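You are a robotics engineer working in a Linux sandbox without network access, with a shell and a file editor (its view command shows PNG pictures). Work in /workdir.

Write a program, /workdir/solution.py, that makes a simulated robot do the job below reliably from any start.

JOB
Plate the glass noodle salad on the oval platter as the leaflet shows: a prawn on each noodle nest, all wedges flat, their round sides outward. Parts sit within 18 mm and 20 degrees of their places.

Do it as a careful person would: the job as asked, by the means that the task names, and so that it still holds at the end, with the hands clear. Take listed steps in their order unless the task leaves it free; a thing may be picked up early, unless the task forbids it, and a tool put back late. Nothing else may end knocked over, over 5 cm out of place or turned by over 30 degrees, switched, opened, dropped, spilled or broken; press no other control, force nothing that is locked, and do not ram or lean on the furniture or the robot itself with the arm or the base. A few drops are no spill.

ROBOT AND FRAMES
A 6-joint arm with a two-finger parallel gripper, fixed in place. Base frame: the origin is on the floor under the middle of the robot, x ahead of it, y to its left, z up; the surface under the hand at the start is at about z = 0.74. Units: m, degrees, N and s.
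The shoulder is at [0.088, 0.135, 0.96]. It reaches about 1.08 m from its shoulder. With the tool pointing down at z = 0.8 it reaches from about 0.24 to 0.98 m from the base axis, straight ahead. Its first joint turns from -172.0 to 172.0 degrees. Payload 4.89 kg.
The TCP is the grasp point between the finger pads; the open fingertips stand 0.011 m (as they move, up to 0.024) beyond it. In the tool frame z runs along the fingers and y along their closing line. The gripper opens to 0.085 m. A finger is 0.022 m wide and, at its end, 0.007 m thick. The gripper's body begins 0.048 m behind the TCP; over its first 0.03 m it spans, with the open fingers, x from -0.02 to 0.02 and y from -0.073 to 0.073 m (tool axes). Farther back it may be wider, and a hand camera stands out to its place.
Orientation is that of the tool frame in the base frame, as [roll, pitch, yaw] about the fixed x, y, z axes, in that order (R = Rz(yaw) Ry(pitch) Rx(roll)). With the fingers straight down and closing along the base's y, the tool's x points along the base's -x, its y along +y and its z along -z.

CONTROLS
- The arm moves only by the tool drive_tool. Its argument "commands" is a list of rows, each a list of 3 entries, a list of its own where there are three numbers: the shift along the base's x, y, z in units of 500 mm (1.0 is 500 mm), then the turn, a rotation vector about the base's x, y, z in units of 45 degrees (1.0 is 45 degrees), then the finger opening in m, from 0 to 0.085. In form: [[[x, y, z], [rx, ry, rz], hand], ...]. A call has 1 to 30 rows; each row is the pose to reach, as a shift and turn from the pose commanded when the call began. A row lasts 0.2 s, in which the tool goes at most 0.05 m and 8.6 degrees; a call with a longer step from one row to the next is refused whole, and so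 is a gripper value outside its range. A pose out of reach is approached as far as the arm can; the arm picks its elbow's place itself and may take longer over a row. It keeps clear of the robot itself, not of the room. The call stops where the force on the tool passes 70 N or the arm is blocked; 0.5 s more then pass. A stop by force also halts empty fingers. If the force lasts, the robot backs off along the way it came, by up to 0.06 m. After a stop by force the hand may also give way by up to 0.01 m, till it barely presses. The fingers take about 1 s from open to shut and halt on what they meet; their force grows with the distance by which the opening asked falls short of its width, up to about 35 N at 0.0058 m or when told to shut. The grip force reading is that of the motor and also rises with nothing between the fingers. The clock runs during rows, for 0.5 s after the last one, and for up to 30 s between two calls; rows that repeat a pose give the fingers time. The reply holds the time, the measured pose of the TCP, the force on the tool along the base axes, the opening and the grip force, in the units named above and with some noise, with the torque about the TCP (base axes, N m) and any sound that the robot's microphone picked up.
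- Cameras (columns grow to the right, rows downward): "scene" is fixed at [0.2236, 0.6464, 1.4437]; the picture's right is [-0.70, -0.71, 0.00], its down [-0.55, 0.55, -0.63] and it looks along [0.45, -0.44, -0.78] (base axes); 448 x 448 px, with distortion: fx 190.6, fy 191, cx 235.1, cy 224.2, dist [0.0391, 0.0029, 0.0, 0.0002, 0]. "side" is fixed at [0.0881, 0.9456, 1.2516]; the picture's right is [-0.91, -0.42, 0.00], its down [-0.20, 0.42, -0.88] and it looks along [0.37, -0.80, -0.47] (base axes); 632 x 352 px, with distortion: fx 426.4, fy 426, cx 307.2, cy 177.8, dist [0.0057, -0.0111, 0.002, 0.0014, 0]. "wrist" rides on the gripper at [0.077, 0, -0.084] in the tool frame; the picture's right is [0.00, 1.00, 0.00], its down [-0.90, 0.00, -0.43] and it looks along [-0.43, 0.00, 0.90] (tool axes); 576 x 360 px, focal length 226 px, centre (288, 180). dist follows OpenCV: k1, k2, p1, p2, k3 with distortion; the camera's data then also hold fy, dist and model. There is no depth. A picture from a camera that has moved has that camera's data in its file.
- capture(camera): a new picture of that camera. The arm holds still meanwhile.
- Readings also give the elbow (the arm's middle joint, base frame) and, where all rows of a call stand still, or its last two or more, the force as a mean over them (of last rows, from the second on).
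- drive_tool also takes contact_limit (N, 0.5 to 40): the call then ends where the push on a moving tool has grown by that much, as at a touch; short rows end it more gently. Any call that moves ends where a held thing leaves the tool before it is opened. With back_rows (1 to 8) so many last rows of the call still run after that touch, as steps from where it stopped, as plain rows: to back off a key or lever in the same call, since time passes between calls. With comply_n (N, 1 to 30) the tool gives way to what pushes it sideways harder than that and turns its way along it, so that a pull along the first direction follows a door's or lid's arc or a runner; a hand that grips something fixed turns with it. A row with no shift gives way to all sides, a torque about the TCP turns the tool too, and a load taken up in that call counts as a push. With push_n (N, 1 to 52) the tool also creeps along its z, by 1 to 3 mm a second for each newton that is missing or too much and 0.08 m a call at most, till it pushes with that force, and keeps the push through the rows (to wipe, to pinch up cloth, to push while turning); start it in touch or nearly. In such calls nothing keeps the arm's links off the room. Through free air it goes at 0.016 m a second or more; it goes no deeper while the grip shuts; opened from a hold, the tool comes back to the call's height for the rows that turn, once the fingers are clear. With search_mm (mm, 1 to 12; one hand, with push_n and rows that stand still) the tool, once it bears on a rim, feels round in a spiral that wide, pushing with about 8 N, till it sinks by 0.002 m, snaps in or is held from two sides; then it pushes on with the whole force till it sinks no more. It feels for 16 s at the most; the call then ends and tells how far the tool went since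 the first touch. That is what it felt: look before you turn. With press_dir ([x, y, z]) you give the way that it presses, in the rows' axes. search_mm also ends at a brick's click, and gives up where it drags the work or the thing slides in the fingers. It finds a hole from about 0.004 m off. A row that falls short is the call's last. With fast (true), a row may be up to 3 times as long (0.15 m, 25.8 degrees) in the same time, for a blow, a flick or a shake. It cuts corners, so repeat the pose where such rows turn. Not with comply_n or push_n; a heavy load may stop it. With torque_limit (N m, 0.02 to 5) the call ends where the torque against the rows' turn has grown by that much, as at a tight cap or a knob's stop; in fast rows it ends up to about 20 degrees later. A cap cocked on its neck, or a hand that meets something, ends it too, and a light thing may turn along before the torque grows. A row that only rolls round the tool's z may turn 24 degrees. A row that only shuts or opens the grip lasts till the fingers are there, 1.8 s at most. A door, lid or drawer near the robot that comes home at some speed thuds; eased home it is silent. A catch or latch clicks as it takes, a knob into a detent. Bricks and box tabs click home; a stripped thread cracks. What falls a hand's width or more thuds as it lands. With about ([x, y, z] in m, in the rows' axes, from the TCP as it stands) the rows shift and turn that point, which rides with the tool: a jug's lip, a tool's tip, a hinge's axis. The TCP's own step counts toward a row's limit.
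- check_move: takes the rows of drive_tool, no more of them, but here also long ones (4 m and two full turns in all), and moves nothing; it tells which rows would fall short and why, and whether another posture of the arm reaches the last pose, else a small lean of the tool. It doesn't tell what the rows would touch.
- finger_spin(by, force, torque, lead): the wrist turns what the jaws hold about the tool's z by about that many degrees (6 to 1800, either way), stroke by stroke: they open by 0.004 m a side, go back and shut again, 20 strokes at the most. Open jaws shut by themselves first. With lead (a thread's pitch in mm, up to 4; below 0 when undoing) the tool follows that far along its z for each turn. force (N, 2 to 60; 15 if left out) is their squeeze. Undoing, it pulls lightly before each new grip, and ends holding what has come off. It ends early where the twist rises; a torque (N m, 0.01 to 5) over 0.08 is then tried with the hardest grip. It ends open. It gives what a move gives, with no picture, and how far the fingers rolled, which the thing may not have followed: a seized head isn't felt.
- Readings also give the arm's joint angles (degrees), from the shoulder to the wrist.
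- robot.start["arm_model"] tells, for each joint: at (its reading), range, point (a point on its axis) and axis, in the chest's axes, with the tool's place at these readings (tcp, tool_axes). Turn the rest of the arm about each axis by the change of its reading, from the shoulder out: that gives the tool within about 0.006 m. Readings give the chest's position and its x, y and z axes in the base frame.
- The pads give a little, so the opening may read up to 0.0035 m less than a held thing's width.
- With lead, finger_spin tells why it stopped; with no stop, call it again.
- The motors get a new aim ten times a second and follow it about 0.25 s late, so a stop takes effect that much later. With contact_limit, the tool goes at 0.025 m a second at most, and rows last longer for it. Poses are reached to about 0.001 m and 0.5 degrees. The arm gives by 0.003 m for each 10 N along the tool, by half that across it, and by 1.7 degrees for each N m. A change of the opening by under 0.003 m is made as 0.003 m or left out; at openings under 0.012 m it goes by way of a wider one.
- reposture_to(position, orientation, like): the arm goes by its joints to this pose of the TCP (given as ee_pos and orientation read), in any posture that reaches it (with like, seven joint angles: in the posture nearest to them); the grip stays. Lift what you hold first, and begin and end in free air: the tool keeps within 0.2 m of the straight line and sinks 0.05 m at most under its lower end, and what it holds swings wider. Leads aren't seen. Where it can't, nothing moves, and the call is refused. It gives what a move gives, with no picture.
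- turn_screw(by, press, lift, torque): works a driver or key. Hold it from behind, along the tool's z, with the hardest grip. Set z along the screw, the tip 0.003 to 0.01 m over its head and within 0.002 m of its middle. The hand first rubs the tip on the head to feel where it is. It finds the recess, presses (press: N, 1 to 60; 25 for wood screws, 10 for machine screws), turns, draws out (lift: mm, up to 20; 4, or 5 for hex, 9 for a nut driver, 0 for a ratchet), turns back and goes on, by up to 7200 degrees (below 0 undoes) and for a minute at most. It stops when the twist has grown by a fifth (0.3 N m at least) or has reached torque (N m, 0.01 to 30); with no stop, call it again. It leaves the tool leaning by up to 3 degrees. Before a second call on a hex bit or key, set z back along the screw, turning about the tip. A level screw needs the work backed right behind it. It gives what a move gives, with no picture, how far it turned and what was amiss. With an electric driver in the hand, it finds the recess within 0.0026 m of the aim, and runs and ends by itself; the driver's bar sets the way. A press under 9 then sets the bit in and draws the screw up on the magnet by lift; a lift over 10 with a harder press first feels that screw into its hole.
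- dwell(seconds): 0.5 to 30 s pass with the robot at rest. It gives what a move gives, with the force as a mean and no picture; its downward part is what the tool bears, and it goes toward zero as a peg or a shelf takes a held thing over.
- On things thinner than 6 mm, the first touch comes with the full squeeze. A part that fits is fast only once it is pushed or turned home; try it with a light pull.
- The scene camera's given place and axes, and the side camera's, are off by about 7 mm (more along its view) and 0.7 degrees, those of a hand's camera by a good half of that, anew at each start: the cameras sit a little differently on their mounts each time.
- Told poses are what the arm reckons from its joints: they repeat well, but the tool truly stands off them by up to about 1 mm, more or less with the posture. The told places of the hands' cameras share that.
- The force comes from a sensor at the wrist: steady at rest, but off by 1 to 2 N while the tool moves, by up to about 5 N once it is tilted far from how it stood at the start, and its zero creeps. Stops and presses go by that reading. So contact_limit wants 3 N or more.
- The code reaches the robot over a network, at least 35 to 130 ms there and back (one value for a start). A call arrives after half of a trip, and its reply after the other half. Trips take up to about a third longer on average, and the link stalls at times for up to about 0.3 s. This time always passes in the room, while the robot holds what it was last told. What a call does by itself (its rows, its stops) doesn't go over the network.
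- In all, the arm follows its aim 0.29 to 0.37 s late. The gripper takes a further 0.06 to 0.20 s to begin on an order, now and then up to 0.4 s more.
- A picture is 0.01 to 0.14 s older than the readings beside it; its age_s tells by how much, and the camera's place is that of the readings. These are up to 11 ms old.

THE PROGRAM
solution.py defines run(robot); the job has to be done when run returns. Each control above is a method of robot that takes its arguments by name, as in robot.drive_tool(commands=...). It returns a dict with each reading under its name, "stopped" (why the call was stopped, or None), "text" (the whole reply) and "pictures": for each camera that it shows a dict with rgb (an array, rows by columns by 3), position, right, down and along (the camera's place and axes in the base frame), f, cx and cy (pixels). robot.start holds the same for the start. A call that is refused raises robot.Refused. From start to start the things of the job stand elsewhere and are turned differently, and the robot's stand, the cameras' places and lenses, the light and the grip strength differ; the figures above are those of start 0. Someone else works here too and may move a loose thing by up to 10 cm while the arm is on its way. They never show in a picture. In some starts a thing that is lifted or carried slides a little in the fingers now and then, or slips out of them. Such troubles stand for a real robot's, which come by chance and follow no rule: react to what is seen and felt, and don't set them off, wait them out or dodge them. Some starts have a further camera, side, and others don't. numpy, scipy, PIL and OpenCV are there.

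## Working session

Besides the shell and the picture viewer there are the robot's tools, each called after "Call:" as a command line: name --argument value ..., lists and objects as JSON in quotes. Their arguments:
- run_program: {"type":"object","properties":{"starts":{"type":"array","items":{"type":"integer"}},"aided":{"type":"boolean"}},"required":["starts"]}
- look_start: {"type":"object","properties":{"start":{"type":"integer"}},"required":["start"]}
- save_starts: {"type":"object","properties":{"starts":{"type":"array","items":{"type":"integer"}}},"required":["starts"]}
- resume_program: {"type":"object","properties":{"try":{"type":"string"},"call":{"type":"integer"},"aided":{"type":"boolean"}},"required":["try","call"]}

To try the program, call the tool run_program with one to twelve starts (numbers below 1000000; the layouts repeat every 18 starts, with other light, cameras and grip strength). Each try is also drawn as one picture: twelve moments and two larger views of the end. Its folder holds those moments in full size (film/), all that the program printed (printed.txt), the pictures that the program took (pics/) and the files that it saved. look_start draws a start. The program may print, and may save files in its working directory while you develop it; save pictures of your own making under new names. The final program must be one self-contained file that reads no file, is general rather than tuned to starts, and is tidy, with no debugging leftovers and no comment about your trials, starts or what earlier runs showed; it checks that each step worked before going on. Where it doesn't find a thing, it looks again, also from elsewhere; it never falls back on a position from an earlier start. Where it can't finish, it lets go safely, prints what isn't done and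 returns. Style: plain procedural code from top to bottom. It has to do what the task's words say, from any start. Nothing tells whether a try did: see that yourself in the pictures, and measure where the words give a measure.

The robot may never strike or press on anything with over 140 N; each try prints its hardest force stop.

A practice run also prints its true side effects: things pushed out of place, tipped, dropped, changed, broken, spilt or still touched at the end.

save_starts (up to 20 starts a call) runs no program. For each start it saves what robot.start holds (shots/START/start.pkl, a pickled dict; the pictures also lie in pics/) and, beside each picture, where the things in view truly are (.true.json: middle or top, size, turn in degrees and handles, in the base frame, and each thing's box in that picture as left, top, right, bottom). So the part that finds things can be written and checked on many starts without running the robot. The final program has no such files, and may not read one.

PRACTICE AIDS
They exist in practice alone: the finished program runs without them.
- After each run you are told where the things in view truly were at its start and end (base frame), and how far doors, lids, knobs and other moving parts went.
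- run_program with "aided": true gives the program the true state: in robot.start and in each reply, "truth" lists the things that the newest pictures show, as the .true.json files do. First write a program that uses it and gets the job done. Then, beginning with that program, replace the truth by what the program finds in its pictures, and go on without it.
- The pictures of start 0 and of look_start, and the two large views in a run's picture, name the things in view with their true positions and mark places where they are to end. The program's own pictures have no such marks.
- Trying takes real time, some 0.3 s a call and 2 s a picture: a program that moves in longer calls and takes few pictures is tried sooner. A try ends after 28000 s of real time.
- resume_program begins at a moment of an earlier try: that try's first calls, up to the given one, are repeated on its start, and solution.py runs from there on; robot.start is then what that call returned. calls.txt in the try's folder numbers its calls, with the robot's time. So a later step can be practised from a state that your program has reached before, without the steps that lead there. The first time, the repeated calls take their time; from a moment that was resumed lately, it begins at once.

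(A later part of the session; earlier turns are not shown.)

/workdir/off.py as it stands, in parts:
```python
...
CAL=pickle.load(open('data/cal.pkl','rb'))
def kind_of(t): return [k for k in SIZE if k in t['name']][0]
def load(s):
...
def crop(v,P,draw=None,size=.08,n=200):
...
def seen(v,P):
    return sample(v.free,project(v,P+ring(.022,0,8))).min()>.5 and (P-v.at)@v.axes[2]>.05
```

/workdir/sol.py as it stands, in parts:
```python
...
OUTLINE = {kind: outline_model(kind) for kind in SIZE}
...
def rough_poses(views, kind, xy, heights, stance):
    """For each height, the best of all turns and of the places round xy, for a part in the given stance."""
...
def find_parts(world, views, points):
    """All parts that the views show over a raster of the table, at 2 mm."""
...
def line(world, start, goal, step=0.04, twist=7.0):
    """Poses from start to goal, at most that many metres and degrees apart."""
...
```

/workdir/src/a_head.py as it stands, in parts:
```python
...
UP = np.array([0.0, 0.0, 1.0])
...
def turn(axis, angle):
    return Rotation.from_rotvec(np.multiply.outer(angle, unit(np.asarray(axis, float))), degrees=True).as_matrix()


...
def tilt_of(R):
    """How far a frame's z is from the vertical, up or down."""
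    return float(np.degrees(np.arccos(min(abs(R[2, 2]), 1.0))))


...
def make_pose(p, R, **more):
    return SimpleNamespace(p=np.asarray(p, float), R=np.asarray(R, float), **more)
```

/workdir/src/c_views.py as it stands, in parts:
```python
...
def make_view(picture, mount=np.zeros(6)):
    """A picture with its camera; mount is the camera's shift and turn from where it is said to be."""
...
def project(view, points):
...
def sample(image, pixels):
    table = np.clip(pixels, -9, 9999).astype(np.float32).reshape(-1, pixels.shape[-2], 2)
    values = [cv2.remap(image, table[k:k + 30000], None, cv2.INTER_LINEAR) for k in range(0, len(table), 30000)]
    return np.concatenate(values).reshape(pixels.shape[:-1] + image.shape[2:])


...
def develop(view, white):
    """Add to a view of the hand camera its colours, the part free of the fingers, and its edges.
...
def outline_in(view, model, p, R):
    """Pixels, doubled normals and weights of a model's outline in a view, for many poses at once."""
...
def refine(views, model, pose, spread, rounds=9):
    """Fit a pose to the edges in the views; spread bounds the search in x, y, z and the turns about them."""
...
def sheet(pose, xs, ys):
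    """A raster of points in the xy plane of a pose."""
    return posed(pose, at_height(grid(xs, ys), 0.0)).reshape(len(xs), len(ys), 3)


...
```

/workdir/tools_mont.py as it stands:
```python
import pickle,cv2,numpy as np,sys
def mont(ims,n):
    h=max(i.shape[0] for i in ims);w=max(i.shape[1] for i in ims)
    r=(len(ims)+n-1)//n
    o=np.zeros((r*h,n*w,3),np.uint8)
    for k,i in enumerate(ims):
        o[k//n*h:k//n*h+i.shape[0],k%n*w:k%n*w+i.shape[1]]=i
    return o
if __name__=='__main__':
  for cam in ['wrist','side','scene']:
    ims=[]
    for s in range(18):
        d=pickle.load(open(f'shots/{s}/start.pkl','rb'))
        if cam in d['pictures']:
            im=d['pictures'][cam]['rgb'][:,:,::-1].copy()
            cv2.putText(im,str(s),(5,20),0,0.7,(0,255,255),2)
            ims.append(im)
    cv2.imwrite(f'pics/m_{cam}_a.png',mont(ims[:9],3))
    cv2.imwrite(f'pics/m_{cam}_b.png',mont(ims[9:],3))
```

View /workdir/runs/008_start3/film.png

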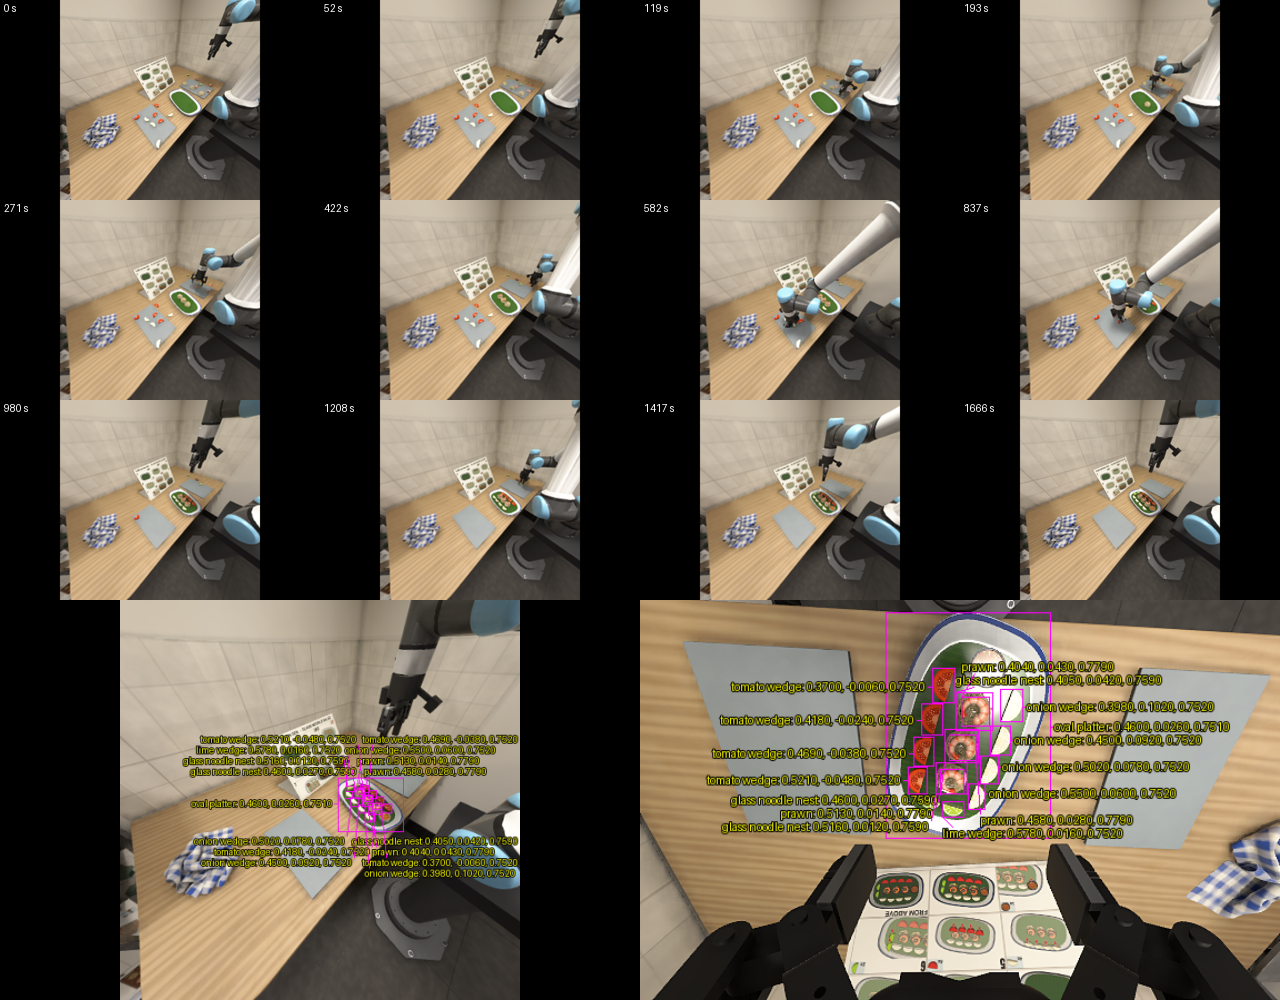

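```bash
cd /workdir
grep -v '^. look\|^. end\|^. stock' runs/008_start3/printed.txt | cut -c1-170 | head -75
```

```text
. short stopped in row 15: the force on the tool changed by as much as was asked; the commanded pose now lies on the row's line, as far along as the tool got time: 38.5
ee_pos: [0.4592, 0.0274, 0.7697]
orientation: [180.0, 0.1, -176.7]
force: [-1.5, 0.1, 4.5]
moment: [0.05, 0.11, -0.01]
finger_gap: 0.0
grip_force: 15.7
joint angles: [-15.7, 15.8, 0.0, 140.0, 155.9, 90.0, -19.0]
elbow: [0.1729, -0.024, 1.369]
joints allow a turn about the tool's z of: [19
. touch [0.4592, 0.0274, 0.7697] [-1.5, 0.1, 4.5] stopped in row 15: the force on the tool changed by as much as was asked; the commanded pose now lies on the row's line,
. calibrated [0.459, 0.0271, 0.7456] 164.5165 [0.6857, -0.6905, -4.0877, -1.231, 7.4504, 4.2419] 826
. table [-0.1243, -0.1733, 0.625, -0.604, 0.8049] boards ['[0.189, 0.308]', '[0.306, 0.2309]'] leaflet [0.7132, 0.0431, 0.7396]
. step ('nest', -0.058, 0.0, 0) 1 66.6
. plan nest cost 1.7 width 0.0520 entry 0.0650 snug False lean 0 rel [-0.0, 0.0, 0.0126] goal [0.4031, 0.0426, 0.7591] 
. down 0.0003 None [0.272, -0.0948, 0.28] [-0.2, -0.2, 0.3]
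. grip 0.052 0.0524 [0.0, 0.1, 0.1]
. grip 0.051 0.0516 [0.9, 0.5, 0.3]
. grip 0.0501 0.0508 [4.0, 3.9, 4.1]
. platter [0.0815, 0.6624, 0.0] 0.0331 83
. placed None [-0.2, -0.6, 0.0] 3.8
. step ('nest', 0.0, 0.0, 0) 1 138.1
. plan nest cost 1.8 width 0.0518 entry 0.0648 snug False lean 0 rel [-0.0, -0.0, 0.0127] goal [0.459, 0.0271, 0.7591] 
. down 0.0002 None [0.1676, -0.1249, 0.2457] [0.1, -0.6, 0.1]
. grip 0.0518 0.0524 [0.0, 0.1, 0.0]
. grip 0.0508 0.0512 [0.1, 0.0, 0.0]
. grip 0.0498 0.0508 [18.3, 0.8, 0.9]
. short stopped in row 1: the held thing left the tool; the commanded pose is now the measured one time: 167.8
ee_pos: [0.5063, -0.1947, 0.7836]
orientation: [-179.9, 0.0, -164.7]
force: [0.6, 0.0, -0.5]
moment: [0.0, 0.08, -0.01]
finger_gap: 0.0508
grip_force: 1.0
joint angles: [-39.5, 21.5, 0.0, 125.8, 147.4, 90.0, -54.8]
elbow: [0.1848, -0.0941, 1.355]
joints allow a turn about the tool's z of
The nest did not come up.
. step ('nest', 0.0, 0.0, 0) 2 176.8
. plan nest cost 1.7 width 0.0520 entry 0.0650 snug False lean 0 rel [0.0, 0.0, 0.0126] goal [0.459, 0.0271, 0.7591] 
. down -0.0 None [0.6882, -0.4218, -0.02] [0.0, -0.2, 1.0]
. grip 0.052 0.0524 [0.0, 0.0, 0.0]
. grip 0.051 0.0516 [0.5, 0.8, 0.4]
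. grip 0.0501 0.0512 [0.9, 2.3, 1.6]
. grip 0.0496 0.0512 [2.8, 2.5, 2.5]
. platter [-0.3855, 0.0193, 0.0] 0.0761 78
. placed None [0.6, -0.1, 0.2] 2.8
. step ('nest', 0.058, 0.0, 0) 1 226.1
. plan nest cost 1.7 width 0.0520 entry 0.0650 snug False lean 0 rel [0.0, 0.0, 0.0126] goal [0.5149, 0.0116, 0.7591] 
. down -0.0001 None [-0.1787, 0.3283, -0.12] [0.3, -0.1, 0.5]
. grip 0.052 0.0524 [0.7, 0.1, 0.1]
. grip 0.051 0.0516 [0.3, 0.3, 0.5]
. grip 0.0501 0.0508 [3.2, 3.2, 3.5]
. platter [-0.5858, -0.4857, 0.0] 0.0709 56
. placed None [0.8, -0.3, -0.2] 3.4
. step ('prawn', 0.058, 0.0, 80) 1 266.3
. plan prawn cost 2.1 width 0.0397 entry 0.0527 snug False lean 0 rel [-0.0012, 0.0002, 0.0186] goal [0.5143, 0.013, 0.7786] 
. down 0.0002 None [0.1213, -0.0854, 0.1798] [0.0, -0.1, 0.0]
. grip 0.0397 0.0404 [0.0, 0.1, 0.0]
. grip 0.0388 0.0392 [0.1, 0.1, 0.1]
. grip 0.038 0.0388 [0.3, 0.4, 0.8]
. grip 0.0373 0.0376 [0.1, 2.5, 1.9]
. grip 0.0369 0.038 [1.0, 1.1, 1.0]
. grip 0.0364 0.0372 [0.7, 0.1, 2.3]
. grip 0.0359 0.0372 [2.0, 2.0, 1.6]
. grip 0.0357 0.0372 [0.1, 1.9, 2.2]
. grip 0.0353 0.0369 [3.4, 4.3, 3.8]
. platter [0.2499, -0.5631, 0.0] 0.0289 85
. placed None [0.0, 0.0, -0.4] 3.5
. step ('prawn', 0.0, 0.0, 40) 1 341.1
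. plan prawn cost 2.1 width 0.0397 entry 0.0527 snug False lean 0 rel [-0.0012, 0.0002, 0.0186] goal [0.4588, 0.0277, 0.7786] 
. down 0.0005 None [-0.7754, 0.1353, 0.4798] [0.8, 0.4, 0.5]
. grip 0.0397 0.04 [0.1, 0.0, 0.0]
. grip 0.0388 0.0392 [0.0, 0.1, 0.0]
. grip 0.038 0.0384 [0.1, 0.9, 0.8]
```

```bash
cd /workdir && grep -A9 "step ('tomato\|step ('bowl" runs/008_start3/printed.txt | grep 'grip\|step\|plan\|down' | cut -c1-120 | head -48; grep -v '^\.' runs/008_start3/printed.txt | grep '^The\|^Look'; cat > rl.py <<'EOF'
from off import *
import glob
def load_run(n):
    d=glob.glob(f'runs/{n:03d}_*')[0] if isinstance(n,int) else n
    L=pickle.load(open(d+'/log.pkl','rb')); w=SimpleNamespace(**L['survey']); return w,L['looks']
def dv(w,pics): return [develop(make_view(p,w.mount),w.white) for p in pics]
def refind(w,look,radius=.072):
    point,pics,T,w.platter=look; V=dv(w,pics); steps=np.arange(-radius-.03,radius+.03,.002)
    return V,find_parts(w,V,sheet(make_pose(point,np.eye(3)),steps,steps))
EOF
cat > t15.py <<'EOF'
from rl import *
import cProfile,pstats
w,L=load_run(8); ims=[]
pr=cProfile.Profile(); pr.enable()
for i in (71,73):
    V,F=refind(w,L[i])
    for f in F:
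        if f.kind=='onion' and f.sure>1:
            ims+=[crop(v,f.p,(OUTLINE[f.kind],f),.07,200) for v in V]
            r=rough_poses(V,'onion',f.p,np.array([w.platter.p[2]+.0065]),np.eye(3))[0]
            print(i,tilt_of(f.R),f.p,f.sure,r.score,[round(refine(V,OUTLINE['onion'],r,[.001,.001,z,0,0,4],n).score,2) for z,n in ((.0003,7),(.0003,14),(.001,14))])
pr.disable(); pstats.Stats(pr).sort_stats('cumtime').print_stats(14)
cv2.imwrite('pics/a.png',mont(ims,8))
EOF
python t15.py | cut -c1-130 | grep -v '^$'
```

```text
. step ('tomato', -0.078, -0.056, 180) 1 776.2
. plan tomato cost 2.8 width 0.0250 entry 0.0380 snug False lean 0 rel [0.0005, -0.0001, 0.0252] goal [0.3689, -0.0061, 
. down -0.0001 None [0.3361, 0.4567, -0.1] [0.6, -0.3, -0.5]
. grip 0.0248 0.0248 [0.1, 0.0, 0.0]
. grip 0.0244 0.0248 [0.0, 0.0, 0.1]
. grip 0.024 0.0244 [0.7, 0.6, 0.7]
. grip 0.0238 0.024 [0.8, 1.3, 1.3]
. step ('tomato', -0.026, -0.06, 180) 1 823.6
. plan tomato cost 1.3 width 0.0250 entry 0.0380 snug False lean 0 rel [0.0005, -0.0001, 0.0197] goal [0.4179, -0.0238, 
. down -0.0004 None [0.443, -0.4409, -0.4] [0.8, 0.1, 0.4]
. grip 0.0248 0.0252 [0.1, 0.2, 0.0]
. grip 0.0244 0.0244 [1.2, 1.3, 0.8]
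. step ('tomato', 0.026, -0.06, 180) 1 863.0
. plan tomato cost 1.3 width 0.0250 entry 0.0380 snug False lean 0 rel [0.0005, -0.0001, 0.0197] goal [0.4681, -0.0377, 
. down -0.0004 None [0.1515, 0.4389, -0.4] [0.8, 0.2, 0.1]
. grip 0.0248 0.0248 [0.0, 0.0, 0.1]
. grip 0.0244 0.0248 [0.1, 0.0, 0.1]
. grip 0.0241 0.0244 [1.0, 1.4, 0.7]
. step ('tomato', 0.026, -0.06, 180) 2 1091.8
. plan tomato cost 1.3 width 0.0250 entry 0.0380 snug False lean 0 rel [0.0005, -0.0001, 0.0197] goal [0.4681, -0.0377, 
. down 0.0003 None [-0.2789, -0.3761, 0.3] [0.8, 0.3, 0.6]
. grip 0.0248 0.0252 [0.0, 0.0, 0.1]
. grip 0.0244 0.0244 [0.4, 0.6, 0.0]
. grip 0.0241 0.0244 [0.0, 0.0, 0.1]
. grip 0.0238 0.024 [1.3, 1.3, 0.9]
. step ('tomato', 0.078, -0.056, 180) 1 1138.9
. plan tomato cost 1.3 width 0.0250 entry 0.0380 snug False lean 0 rel [0.0005, -0.0001, 0.0197] goal [0.5192, -0.0477, 
. down 0.0002 None [-0.0851, -0.3048, 0.2] [0.6, 0.5, 0.9]
. grip 0.0248 0.0244 [0.1, 0.0, 0.4]
. grip 0.0245 0.0244 [0.1, 0.0, 0.1]
. grip 0.0241 0.0244 [0.1, 0.0, 0.1]
. grip 0.0237 0.0244 [0.7, 1.0, 1.3]
. step ('bowl', -0.115, 0.0, 0) 1 1292.4
. plan bowl cost 1.3 width 0.0498 entry 0.0628 snug False lean 0 rel [-0.0, -0.0, 0.016] goal [0.3482, 0.0578, 0.7581] 
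. down -0.0009 None [1.0211, 0.1745, -0.8996] [1.3, 0.3, 0.9]
. grip 0.0498 0.0504 [0.4, 0.6, 0.3]
. grip 0.0488 0.0496 [0.4, 0.2, 0.3]
. grip 0.0478 0.0496 [22.3, 22.3, 22.2]
The nest did not come up.
The onion did not come up.
The onion did not come up.
Looking for another prawn.
The prawn is no longer where it was.
The prawn is no longer where it was.
Looking for another onion.
The prawn did not come up.
71 12.422593963525586 [0.44959093 0.09330549 0.75331269] 1.6654116665319554 0.7129665613174438 [0.61, 0.61, 0.61]
71 0.0 [0.54877728 0.06167798 0.7521    ] 1.3341322564715035 0.8323813676834106 [0.61, 0.61, 0.61]
71 0.0 [0.50045206 0.07875539 0.7521    ] 1.3233097802429392 0.7615339159965515 [0.58, 0.58, 0.58]
73 8.537736462515939e-07 [0.5007167  0.07851844 0.7521    ] 1.6024834951011782 0.5936332941055298 [0.5, 0.52, 0.52]
73 11.688707418897241 [0.55050592 0.06216036 0.75210528] 1.4961053291973927 0.701762318611145 [0.56, 0.56, 0.56]
         826335 function calls (826318 primitive calls) in 8.501 seconds
   Ordered by: cumulative time
   List reduced from 291 to 14 due to restriction <14>
   ncalls  tottime  percall  cumtime  percall filename:lineno(function)
        2    0.000    0.000    7.764    3.882 /workdir/rl.py:7(refind)
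        2    0.001    0.000    7.682    3.841 /workdir/sol.py:676(find_parts)
      115    0.003    0.000    7.595    0.066 /workdir/sol.py:660(identify)
      201    0.014    0.000    7.457    0.037 /workdir/sol.py:607(fit_part)
      250    0.004    0.000    5.595    0.022 /workdir/sol.py:294(refine)
      250    0.092    0.000    5.522    0.022 /workdir/sol.py:281(climb)
     2244    0.042    0.000    5.329    0.002 /workdir/sol.py:273(outline_score)
     1994    0.004    0.000    5.325    0.003 /workdir/sol.py:299(<lambda>)
     4033    1.592    0.000    5.226    0.001 /workdir/sol.py:259(outline_in)
      206    1.576    0.008    2.557    0.012 /workdir/sol.py:588(rough_poses)
    31190    1.491    0.000    1.491    0.000 {method 'reduce' of 'numpy.ufunc' objects}
     9189    1.471    0.000    1.471    0.000 /workdir/sol.py:204(project)
     8532    0.220    0.000    1.033    0.000 /workdir/sol.py:48(unit)
     4616    0.180    0.000    0.966    0.000 /workdir/sol.py:214(sample)
```

View /workdir/pics/a.png

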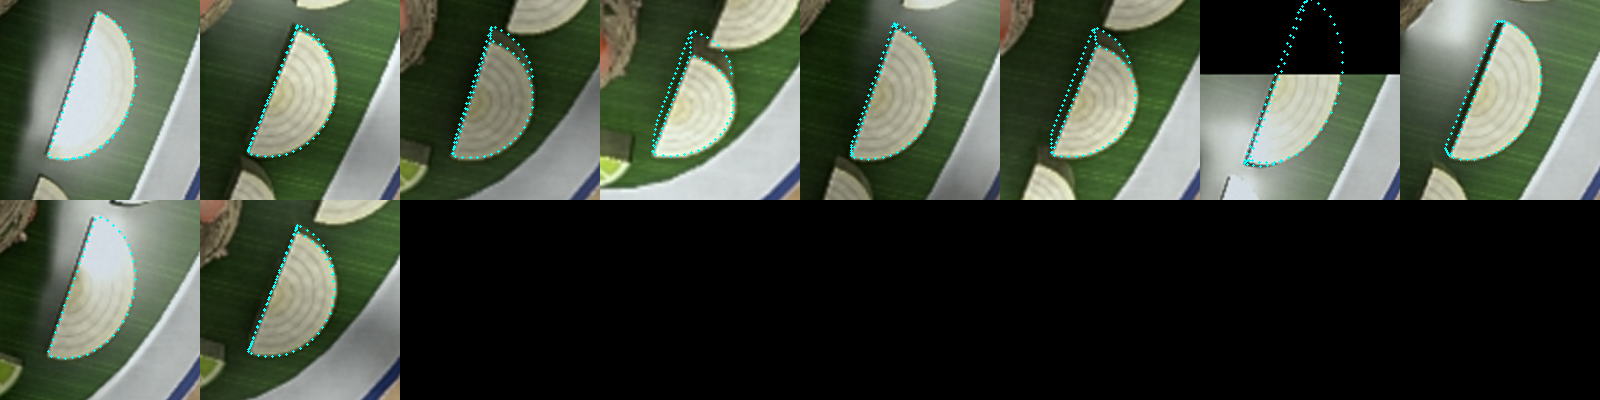

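```bash
cd /workdir && cat > t16.py <<'EOF'
from off import *
acc=[]; S=[]
for s in range(18):
    D,plat,V,C,white=load(s)
    for t,vs in C:
        P=np.array(t['centre'])
        if kind_of(t)!='prawn' or t['tilt'] or not all(seen(v,P) for v in vs): continue
        P[2]=t['foot_top_z'][0]+.0065
        f=refine(vs,OUTLINE['prawn'],make_pose(P,turn(UP,t['yaw'])),[.002,.002,0,0,0,0],12)
        S.append((f,[v.picture for v in vs],CAL[s][3:9],white))
        g=np.arange(-.025,.025,.0001); acc.append(sample(vs[0].picture['rgb'],project(vs[0],sheet(f,g,g))).astype(float))
pickle.dump(S,open('data/prawns.pkl','wb'))
im=np.mean(acc,0).astype(np.uint8)[...,::-1].transpose(1,0,2)[::-1].copy(); im2=im.copy()
eye=SimpleNamespace(at=np.array([0,0,5.]),axes=np.array([[1,0,0],[0,-1,0],[0,0,-1.]]),focal=np.array([5e4,5e4]),centre=np.array([250,250]),dist=None)
for q in outline_in(eye,OUTLINE['prawn'],np.zeros((1,3)),np.eye(3)[None])[0][0]: cv2.circle(im2,tuple(q.round().astype(int)),2,(255,255,0),-1)
for k in range(0,500,50): cv2.line(im,(k,0),(k,500),(200,200,200)); cv2.line(im,(0,k),(500,k),(200,200,200))
cv2.imwrite('pics/a.png',np.hstack([im,im2]))
EOF
python t16.py
```

```text
(no output)
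```

View /workdir/pics/a.png

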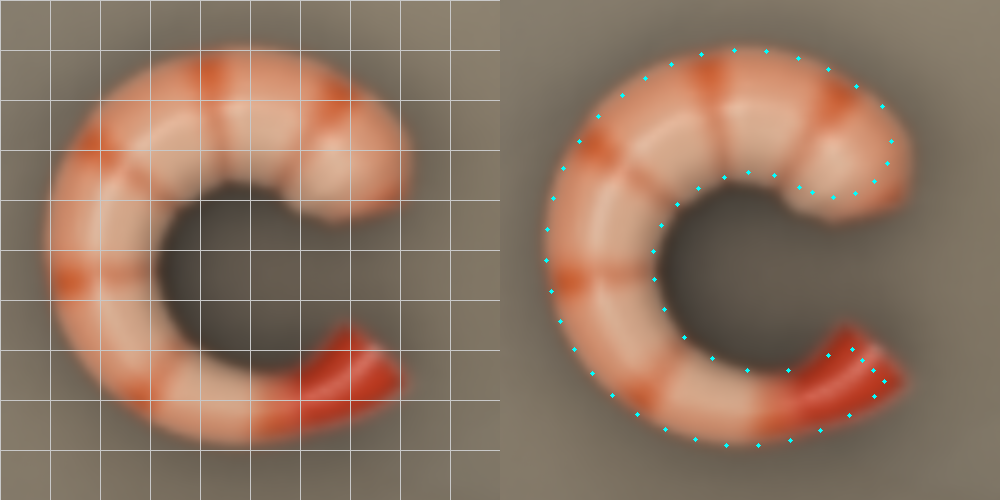

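```bash
cd /workdir && grep -B14 'did not come up' runs/008_start3/printed.txt | grep '^\. \(plan\|down\|grip\|short\|step\)\|^The' | cut -c1-150 | tail -32; grep -B3 'no longer\|^Looking' runs/008_start3/printed.txt | cut -c1-260 | head -14
```

```text
. down 0.0002 None [0.1676, -0.1249, 0.2457] [0.1, -0.6, 0.1]
. grip 0.0518 0.0524 [0.0, 0.1, 0.0]
. grip 0.0508 0.0512 [0.1, 0.0, 0.0]
. grip 0.0498 0.0508 [18.3, 0.8, 0.9]
. short stopped in row 1: the held thing left the tool; the commanded pose is now the measured one time: 167.8
The nest did not come up.
. down 0.0005 None [-0.1552, 0.0173, 0.536] [0.5, -0.1, -0.1]
. grip 0.021 0.0212 [0.0, 0.0, 0.1]
. grip 0.02 0.0204 [1.2, 1.1, 1.0]
. grip 0.0193 0.0204 [7.3, 0.2, 2.1]
. short stopped in row 1: the held thing left the tool; the commanded pose is now the measured one time: 587.9
The onion did not come up.
. down -0.0001 None [0.0608, -0.3524, -0.064] [0.4, 0.0, 0.0]
. grip 0.021 0.0212 [0.1, 0.0, 0.1]
. grip 0.02 0.0208 [1.4, 1.2, 0.7]
. grip 0.0193 0.0204 [17.4, 2.5, 2.5]
. short stopped in row 1: the held thing left the tool; the commanded pose is now the measured one time: 721.6
The onion did not come up.
. grip 0.0387 0.0392 [0.1, 0.1, 0.0]
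. grip 0.0379 0.0384 [0.1, 0.0, 0.1]
. grip 0.0371 0.0376 [0.0, 0.9, 0.8]
. grip 0.0364 0.0369 [15.6, 3.7, 2.2]
. short stopped in row 1: the held thing left the tool; the commanded pose is now the measured one time: 1599.4
The prawn did not come up.
. platter [-0.2496, 0.0076, 0.0] 0.0272 77
. placed None [1.2, 0.0, 0.2] 2.6
. look35 prawn[457, 28, 778] y79 t0 s0.85 err[-1, 0, -1],60,t0 | prawn[514, 15, 778] y60 t0 s1.18 err[0, 2, -1],4,t0 | prawn[404, 44, 778] y-14 t0 s1.27 err[0, 1, -1],8,t0 | tomato[467, -36, 752] y165 t0 s1.40 err[0, 2, 0],0,t0 | onion[449, 92, 752] y-15 t0 s1
Looking for another prawn.
. stock nest[404, 42, 759] y0 t0 s1.73 err[-1, 0, 0],0,t0 | nest[459, 28, 759] y0 t0 s1.36 err[-1, 1, 0],-0,t0 | nest[514, 13, 759] y0 t0 s1.46 err[-2, 1, 0],0,t0 | prawn[514, 14, 778] y63 t0 s1.19 err[0, 1, -1],7,t0 | prawn[404, 43, 778] y-17 t0 s1.12 err[0, 
. step ('prawn', 0.0, 0.0, 40) 3 998.0
. look36 prawn[458, 29, 778] y26 t0 s0.97 err[0, 1, -1],7,t0 | prawn[514, 15, 778] y60 t0 s1.16 err[0, 2, -1],4,t0 | prawn[404, 43, 778] y-15 t0 s1.34 err[0, 0, -1],7,t0 | onion[500, 79, 752] y-15 t0 s1.52 err[-1, 1, 0],1,t0 | onion[449, 92, 752] y-15 t0 s1.59
The prawn is no longer where it was.
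--
. look55 onion[550, 62, 752] y-16 t12 s1.58 err[0, 2, 0],-1,t0 | lime[578, 17, 752] y-105 t0 s1.48 err[0, 1, 0],0,t0 | prawn[515, 14, 778] y61 t0 s1.03 err[1, 1, -1],5,t0 | lime[566, -24, 752] y-100 t0 s1.18 | onion[500, 78, 752] y-15 t0 s1.60 err[-1, 1, 0],-0
. step ('prawn', 0.058, 0.0, 80) 2 1391.9
. look56 prawn[514, 14, 778] y84 t0 s0.92 err[0, 1, -1],28,t0 | prawn[458, 29, 778] y26 t0 s1.18 err[0, 1, -1],7,t0 | onion[549, 61, 752] y-15 t0 s1.26 err[-1, 1, 0],0,t0 | tomato[520, -47, 752] y165 t0 s1.36 err[-1, 1, 0],1,t0 | lime[578, 17, 752] y-105 t0 s1
The prawn is no longer where it was.
. look57 prawn[514, 14, 778] y61 t0 s1.17 err[0, 1, -1],5,t0 | prawn[458, 29, 778] y23 t0 s1.21 err[0, 1, -1],4,t0 | onion[550, 61, 752] y-15 t0 s1.19 err[0, 1, 0],0,t0 | tomato[522, -47, 752] y165 t0 s1.34 err[1, 1, 0],1,t0 | lime[461, -20, 752] y30 t0 s0.81 
```

```bash
cd /workdir && ls && cat build.sh && wc -l src/*.py && cat src/a_head.py src/b_shapes.py src/c_views.py
```

```text
build.sh
data
dev.py
lib0.py
o1.txt
o2.txt
off.py
pics
rl.py
runs
shots
sol.py
solution.py
src
start0
t1.py
t10.py
t11.py
t12.py
t13.py
t14.py
t15.py
t16.py
t2.py
t3.py
t4.py
t5.py
t6.py
t7.py
t8.py
t9.py
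tools_mont.py
#!/bin/sh
cd /workdir; cat src/*.py > sol.py; cp sol.py solution.py
  113 src/a_head.py
   78 src/b_shapes.py
  137 src/c_views.py
  212 src/d_room.py
  159 src/e_parts.py
  163 src/f_arm.py
  172 src/g_survey.py
  156 src/h_grasp.py
  191 src/i_main.py
   35 src/z_trace.py
 1416 total
"""Plate the glass noodle salad on the oval platter as the leaflet shows it.

The hand camera is calibrated on the platter's leaf, the table is mapped, and then each part is looked at from
near by, gripped gently, set on its place and checked there. Lengths are in metres, angles in degrees.
"""
from types import SimpleNamespace

import cv2
import numpy as np
from scipy import ndimage
from scipy.optimize import least_squares
from scipy.spatial.transform import Rotation

# The leaflet's steps in their order: kind, place on the platter (x to the right, y to the far side) and turn.
# A wedge's own y points to its round side, a prawn's own x to the gap between its head and its tail.
RECIPE = [
    ("nest", -0.058, 0.0, 0), ("nest", 0.0, 0.0, 0), ("nest", 0.058, 0.0, 0),
    ("prawn", 0.058, 0.0, 80), ("prawn", 0.0, 0.0, 40), ("prawn", -0.058, 0.0, 0),
    ("onion", -0.078, 0.056, 0), ("onion", -0.026, 0.060, 0), ("onion", 0.026, 0.060, 0), ("onion", 0.078, 0.056, 0),
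    ("tomato", -0.078, -0.056, 180), ("tomato", -0.026, -0.060, 180),
    ("tomato", 0.026, -0.060, 180), ("tomato", 0.078, -0.056, 180),
    ("lime", 0.118, 0.022, -90), ("lime", 0.118, -0.022, -90),
    ("bowl", -0.115, 0.0, 0),
]
SIZE = {
    "nest": (0.052, 0.052, 0.026), "prawn": (0.039, 0.039, 0.013), "onion": (0.046, 0.021, 0.013),
    "tomato": (0.046, 0.025, 0.013), "lime": (0.038, 0.019, 0.013), "bowl": (0.050, 0.050, 0.024),
}
WEDGES = ("onion", "tomato", "lime")
ROUND = ("nest", "bowl")
LEAF = (0.142, 0.0885)
RIM = 1.22  # the platter's outer edge, in sizes of the leaf
LEAF_HEIGHT = 0.006
RIM_HEIGHT = 0.022
LEAFLET = (0.42, 0.30)
LEAFLET_LEAN = 30
BOARD_HEIGHT = 0.010
UP = np.array([0.0, 0.0, 1.0])
DOWN = np.diag([-1.0, 1.0, -1.0])


# ---------------------------------------------------------------- geometry

def turn(axis, angle):
    return Rotation.from_rotvec(np.multiply.outer(angle, unit(np.asarray(axis, float))), degrees=True).as_matrix()


def unit(v):
    return v / (np.linalg.norm(v, axis=-1, keepdims=True) + 1e-12)


def heading(v):
    return np.degrees(np.arctan2(v[1], v[0]))


def wrap(angle):
    return (angle + 180) % 360 - 180


def at_height(xy, z):
    xy = np.asarray(xy, float)[..., :2]
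    return np.concatenate([xy, np.broadcast_to(z, xy.shape[:-1])[..., None]], -1)


def grid(*axes):
    return np.stack(np.meshgrid(*axes, indexing="ij"), -1).reshape(-1, len(axes))


def ring(radius, z, count=36):
    t = np.linspace(0, 2 * np.pi, count + 1)
    return at_height(np.c_[radius * np.cos(t), radius * np.sin(t)], z)


def oval_size(points):
    """For points in the platter's frame, the size of the rounded oblong through them: 1 on the leaf's edge."""
    return (np.abs(points[..., :2] / LEAF) ** 2.97).sum(-1) ** (1 / 2.97)


def oval(size, count=120):
    rays = ring(1.0, 0.0, count)[:-1]
    return rays * size / oval_size(rays)[:, None]


def posed(pose, points):
    """Points given in the frame of a pose (p, R), in the base frame."""
    return np.asarray(points) @ pose.R.T + pose.p


def local(pose, points):
    return (points - pose.p) @ pose.R


def apart(a, b):
    return float(np.linalg.norm(a[:2] - b[:2]))


def tilt_of(R):
    """How far a frame's z is from the vertical, up or down."""
    return float(np.degrees(np.arccos(min(abs(R[2, 2]), 1.0))))


def angle_between(a, b):
    return float(np.degrees(Rotation.from_matrix(a @ b.T).magnitude()))


def shifted(pose, shift):
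    return make_pose(pose.p + shift, pose.R)


def make_pose(p, R, **more):
    return SimpleNamespace(p=np.asarray(p, float), R=np.asarray(R, float), **more)


# ---------------------------------------------------------------- shapes of the parts

def curve(points, thickness=0.0, faces=None, weight=1.0):
    """Rows of an outline model: point, tangent, two adjoining face normals, tube radius and weight."""
    middle, tangent = (points[1:] + points[:-1]) / 2, unit(np.diff(points, axis=0))
    normals = np.zeros((len(middle), 6))
    if faces is not None:
        normals[:, :3] = faces[0]
        normals[:, 3:] = np.cross(tangent, UP) if faces[1] is None else faces[1]
    return np.c_[middle, tangent, normals, np.broadcast_to(thickness, len(middle)), np.full(len(middle), weight)]


def wedge_rim(kind, z, inset=0.0):
    length, width, _ = SIZE[kind]
    t = np.linspace(0, np.pi, 27)
    arc = np.c_[(length / 2 - inset) * np.cos(t), (width - inset) * np.sin(t) - width / 2]
    return at_height(np.r_[arc, np.linspace(arc[-1], arc[0], 21)[1:]], z)


def prawn_spine():
    """Centre line of a prawn from head to tail, and its thickness there."""
    t = np.radians(np.linspace(40, 318, 31))
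    radius = np.interp(t, np.radians([40, 120, 220, 318]), [0.0146, 0.0136, 0.0146, 0.0172])
    thickness = np.interp(t, np.radians([40, 110, 220, 318]), [0.0056, 0.0062, 0.0048, 0.0028])
    return np.c_[radius * np.cos(t) - 0.001, radius * np.sin(t), np.zeros(len(t))], thickness


def outline_model(kind):
    length, width, height = SIZE[kind]
    top = height / 2
    if kind == "nest":
        strands = [curve(ring(r, z, 24)) for r, z in ((0.008, top), (0.012, top), (0.016, top - 0.001))]
        return np.concatenate(strands + [curve(ring(0.015, 0.0), 0.0105, weight=2.0)])
    if kind == "bowl":
        return np.r_[curve(ring(length / 2 - 0.0012, top)), curve(ring(length / 2 - 0.004, top - 0.004))]
    if kind == "prawn":
        spine, thickness = prawn_spine()
        head = ring(1e-4, 0.0, 16)[10:] @ turn(UP, 10).T + spine[1]
        tail = spine[-1] + np.outer(np.linspace(0.003, -0.003, 5), unit(spine[-1]))
        return np.r_[curve(spine, thickness[1:]), curve(spine[::-2], thickness[-2::-2]),
                     curve(head, thickness[0]), curve(tail)]
    inset = 0.0008 if kind == "lime" else 0.0
    corners = [curve(np.linspace([side * length / 2, -width / 2, -top], [side * length / 2, -width / 2, top], 6),
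                     faces=([0, -1, 0], [side, 0, 0]), weight=0.5) for side in (-1, 1)]
    return np.concatenate([curve(wedge_rim(kind, top, inset), faces=(UP, None)),
                           curve(wedge_rim(kind, -top), faces=(-UP, None), weight=0.5)] + corners)


def inner_points(kind):
    """Points at which a part shows its own colour."""
    top = SIZE[kind][2] / 2
    if kind == "prawn":
        return prawn_spine()[0][:-4]
    if kind in ROUND:
        return np.r_[ring(0.007, top - 0.004, 12), ring(0.014, top - 0.004, 20)]
    return np.r_[wedge_rim(kind, top)[::2] * [0.7, 0.7, 0.8], wedge_rim(kind, top)[::4] * [0.35, 0.35, 0.8]]


def body_points(kind):
    """Points that span a part's body."""
    length, _, height = SIZE[kind]
    top = height / 2
    if kind == "prawn":
        spine, thickness = prawn_spine()
        ways = [unit(spine), UP, -UP]
        return np.concatenate([spine + thickness[:, None] * way for way in ways])
    if kind == "nest":
        return np.r_[ring(length / 2, 0.0), ring(0.019, top), ring(0.019, -top)]
    if kind == "bowl":
        return np.r_[ring(length / 2, top), ring(length / 2 - 0.002, -top)]
    return np.r_[wedge_rim(kind, top), wedge_rim(kind, -top)]


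BODY = {kind: body_points(kind) for kind in SIZE}
OUTLINE = {kind: outline_model(kind) for kind in SIZE}
INNER = {kind: inner_points(kind) for kind in SIZE}


# ---------------------------------------------------------------- pictures

def make_view(picture, mount=np.zeros(6)):
    """A picture with its camera; mount is the camera's shift and turn from where it is said to be."""
    axes = np.array([picture["right"], picture["down"], picture["along"]], float)
    return SimpleNamespace(
        picture=picture, at=np.array(picture["position"]) + mount[:3] @ axes,
        axes=Rotation.from_rotvec(mount[3:]).as_matrix() @ axes,
        focal=np.array([picture["f"], picture.get("fy", picture["f"])]),
        centre=np.array([picture["cx"], picture["cy"]]) - 0.5, dist=picture.get("dist"))


def project(view, points):
    local = (points - view.at) @ view.axes.T
    xy = local[..., :2] / np.maximum(local[..., 2:], 1e-3)
    if view.dist is not None:
        k1, k2, p1, p2, k3 = view.dist
        r2 = np.minimum((xy ** 2).sum(-1, keepdims=True), 5)
        xy = xy * (1 + r2 * (k1 + r2 * (k2 + r2 * k3)) + 2 * (xy @ [[p2], [p1]])) + r2 * [p2, p1]
    return xy * view.focal + view.centre


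def sample(image, pixels):
    table = np.clip(pixels, -9, 9999).astype(np.float32).reshape(-1, pixels.shape[-2], 2)
    values = [cv2.remap(image, table[k:k + 30000], None, cv2.INTER_LINEAR) for k in range(0, len(table), 30000)]
    return np.concatenate(values).reshape(pixels.shape[:-1] + image.shape[2:])


def log_colour(rgb):
    """Brightness, redness and yellowness, as logarithms of green, red over green and green over blue."""
    red, green, blue = np.moveaxis(np.log(np.asarray(rgb, np.float32) + 4), -1, 0)
    return np.stack([green, red - green, green - blue], -1)


def hue_of(colour):
    return np.degrees(np.arctan2(colour[..., 2], colour[..., 1])), np.hypot(colour[..., 1], colour[..., 2])


def within(value, low, high, soft):
    return np.clip(np.minimum(value - low, high - value) / soft + 1, 0, 1)


def clear_of_fingers(xy):
    """Whether rays of the hand camera (right and down over along) pass the open fingers."""
    across, down = np.abs(xy[..., 0]), xy[..., 1]
    return (down < 0.10) | ((across < 0.24) & (down < 0.58)) | ((across > 0.70) & (down < 0.36))


def develop(view, white):
    """Add to a view of the hand camera its colours, the part free of the fingers, and its edges.

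    An edge is kept as a vector of twice its normal's angle, so that its two sides count alike.
    """
    rgb = view.picture["rgb"]
    view.colour = log_colour(rgb) - np.float32(white)
    rays = (np.moveaxis(np.mgrid[:rgb.shape[0], :rgb.shape[1]][::-1], 0, -1) - view.centre) / view.focal
    view.free = clear_of_fingers(rays).astype(np.float32)
    smooth = cv2.GaussianBlur(view.colour, (0, 0), 0.6) * np.float32([1.0, 1.8, 1.3])
    gx, gy = cv2.Scharr(smooth, -1, 1, 0) / 32, cv2.Scharr(smooth, -1, 0, 1) / 32
    energy = (gx * gx + gy * gy).sum(-1)
    direction = np.dstack([(gx * gx - gy * gy).sum(-1), 2 * (gx * gy).sum(-1)]) * view.free[..., None]
    floor = max(0.025 ** 2, 3 * float(np.median(energy)))
    view.sharp = direction / (cv2.dilate(energy, np.ones((3, 3))) + floor)[..., None]
    view.broad = direction / (energy + floor)[..., None]
    return view


def outline_in(view, model, p, R):
    """Pixels, doubled normals and weights of a model's outline in a view, for many poses at once."""
    eye = np.einsum("nji,nj->ni", R, view.at - p)[:, None]
    sight = eye - model[:, :3]
    facing = np.maximum((sight * model[:, 6:9]).sum(-1), (sight * model[:, 9:12]).sum(-1)) >= 0
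    points = model[:, :3] + model[:, 12:13] * unit(np.cross(model[:, 3:6], sight))
    axes = R.transpose(0, 2, 1)
    pixels = project(view, points @ axes + p[:, None])
    step = unit(project(view, (points + 1e-4 * model[:, 3:6]) @ axes + p[:, None]) - pixels)
    normals = np.stack([step[..., 1] ** 2 - step[..., 0] ** 2, -2 * step[..., 0] * step[..., 1]], -1)
    weights = facing * model[:, 13]
    return pixels, normals * (weights / weights.sum(-1, keepdims=True))[..., None]


def outline_score(views, model, p, R):
    total = 0.0
    for view in views:
        pixels, normals = outline_in(view, model, p, R)
        total = total + (sample(view.sharp, pixels) * normals).sum((1, 2))
    return total / len(views)


def climb(score, spread, rounds=9, count=90):
    """The offsets from zero, of about the given spread, at which a score of many offsets is highest."""
    random = np.random.default_rng(0)
    best, cover = np.zeros(len(spread)), np.eye(len(spread))
    for _ in range(rounds):
        tries = best + random.standard_normal((count, len(spread))) @ np.linalg.cholesky(cover).T
        tries[0] = best
        good = tries[np.argsort(-score(tries * spread))[:count // 7]]
        cover = 0.3 * cover + 0.7 * (good - best).T @ (good - best) / len(good)
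        best = good.mean(0)
    return best * spread


def refine(views, model, pose, spread, rounds=9):
    """Fit a pose to the edges in the views; spread bounds the search in x, y, z and the turns about them."""
    def moved(offsets):
        return pose.p + offsets[:, :3], Rotation.from_rotvec(offsets[:, 3:], degrees=True).as_matrix() @ pose.R

    p, R = moved(climb(lambda d: outline_score(views, model, *moved(d)), np.array(spread, float), rounds)[None])
    return make_pose(p[0], R[0], score=float(outline_score(views, model, p, R)[0]))


def mosaic(views, points, feature, power=6):
    """A feature of the views at points in space, mostly from the nearest view, and the distance of that view."""
    total, weights, nearest = 0.0, 1e-9, np.inf
    for view in views:
        pixels = project(view, points)
        distance = np.where(sample(view.free, pixels) > 0.99, np.linalg.norm(points - view.at, axis=-1), np.inf)
        weight = (0.4 / distance)[..., None] ** power
        total = total + weight * feature(view, pixels).reshape(points.shape[:-1] + (-1,))
        weights, nearest = weights + weight, np.minimum(nearest, distance)
    return (total / weights).astype(np.float32), nearest


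def colour_at(view, pixels):
    return sample(view.colour, pixels)


def sheet(pose, xs, ys):
    """A raster of points in the xy plane of a pose."""
    return posed(pose, at_height(grid(xs, ys), 0.0)).reshape(len(xs), len(ys), 3)


def morph(image, operation, cells):
    disc = cv2.getStructuringElement(cv2.MORPH_ELLIPSE, (cells, cells))
    return cv2.morphologyEx(image.astype(np.float32), operation, disc)
```

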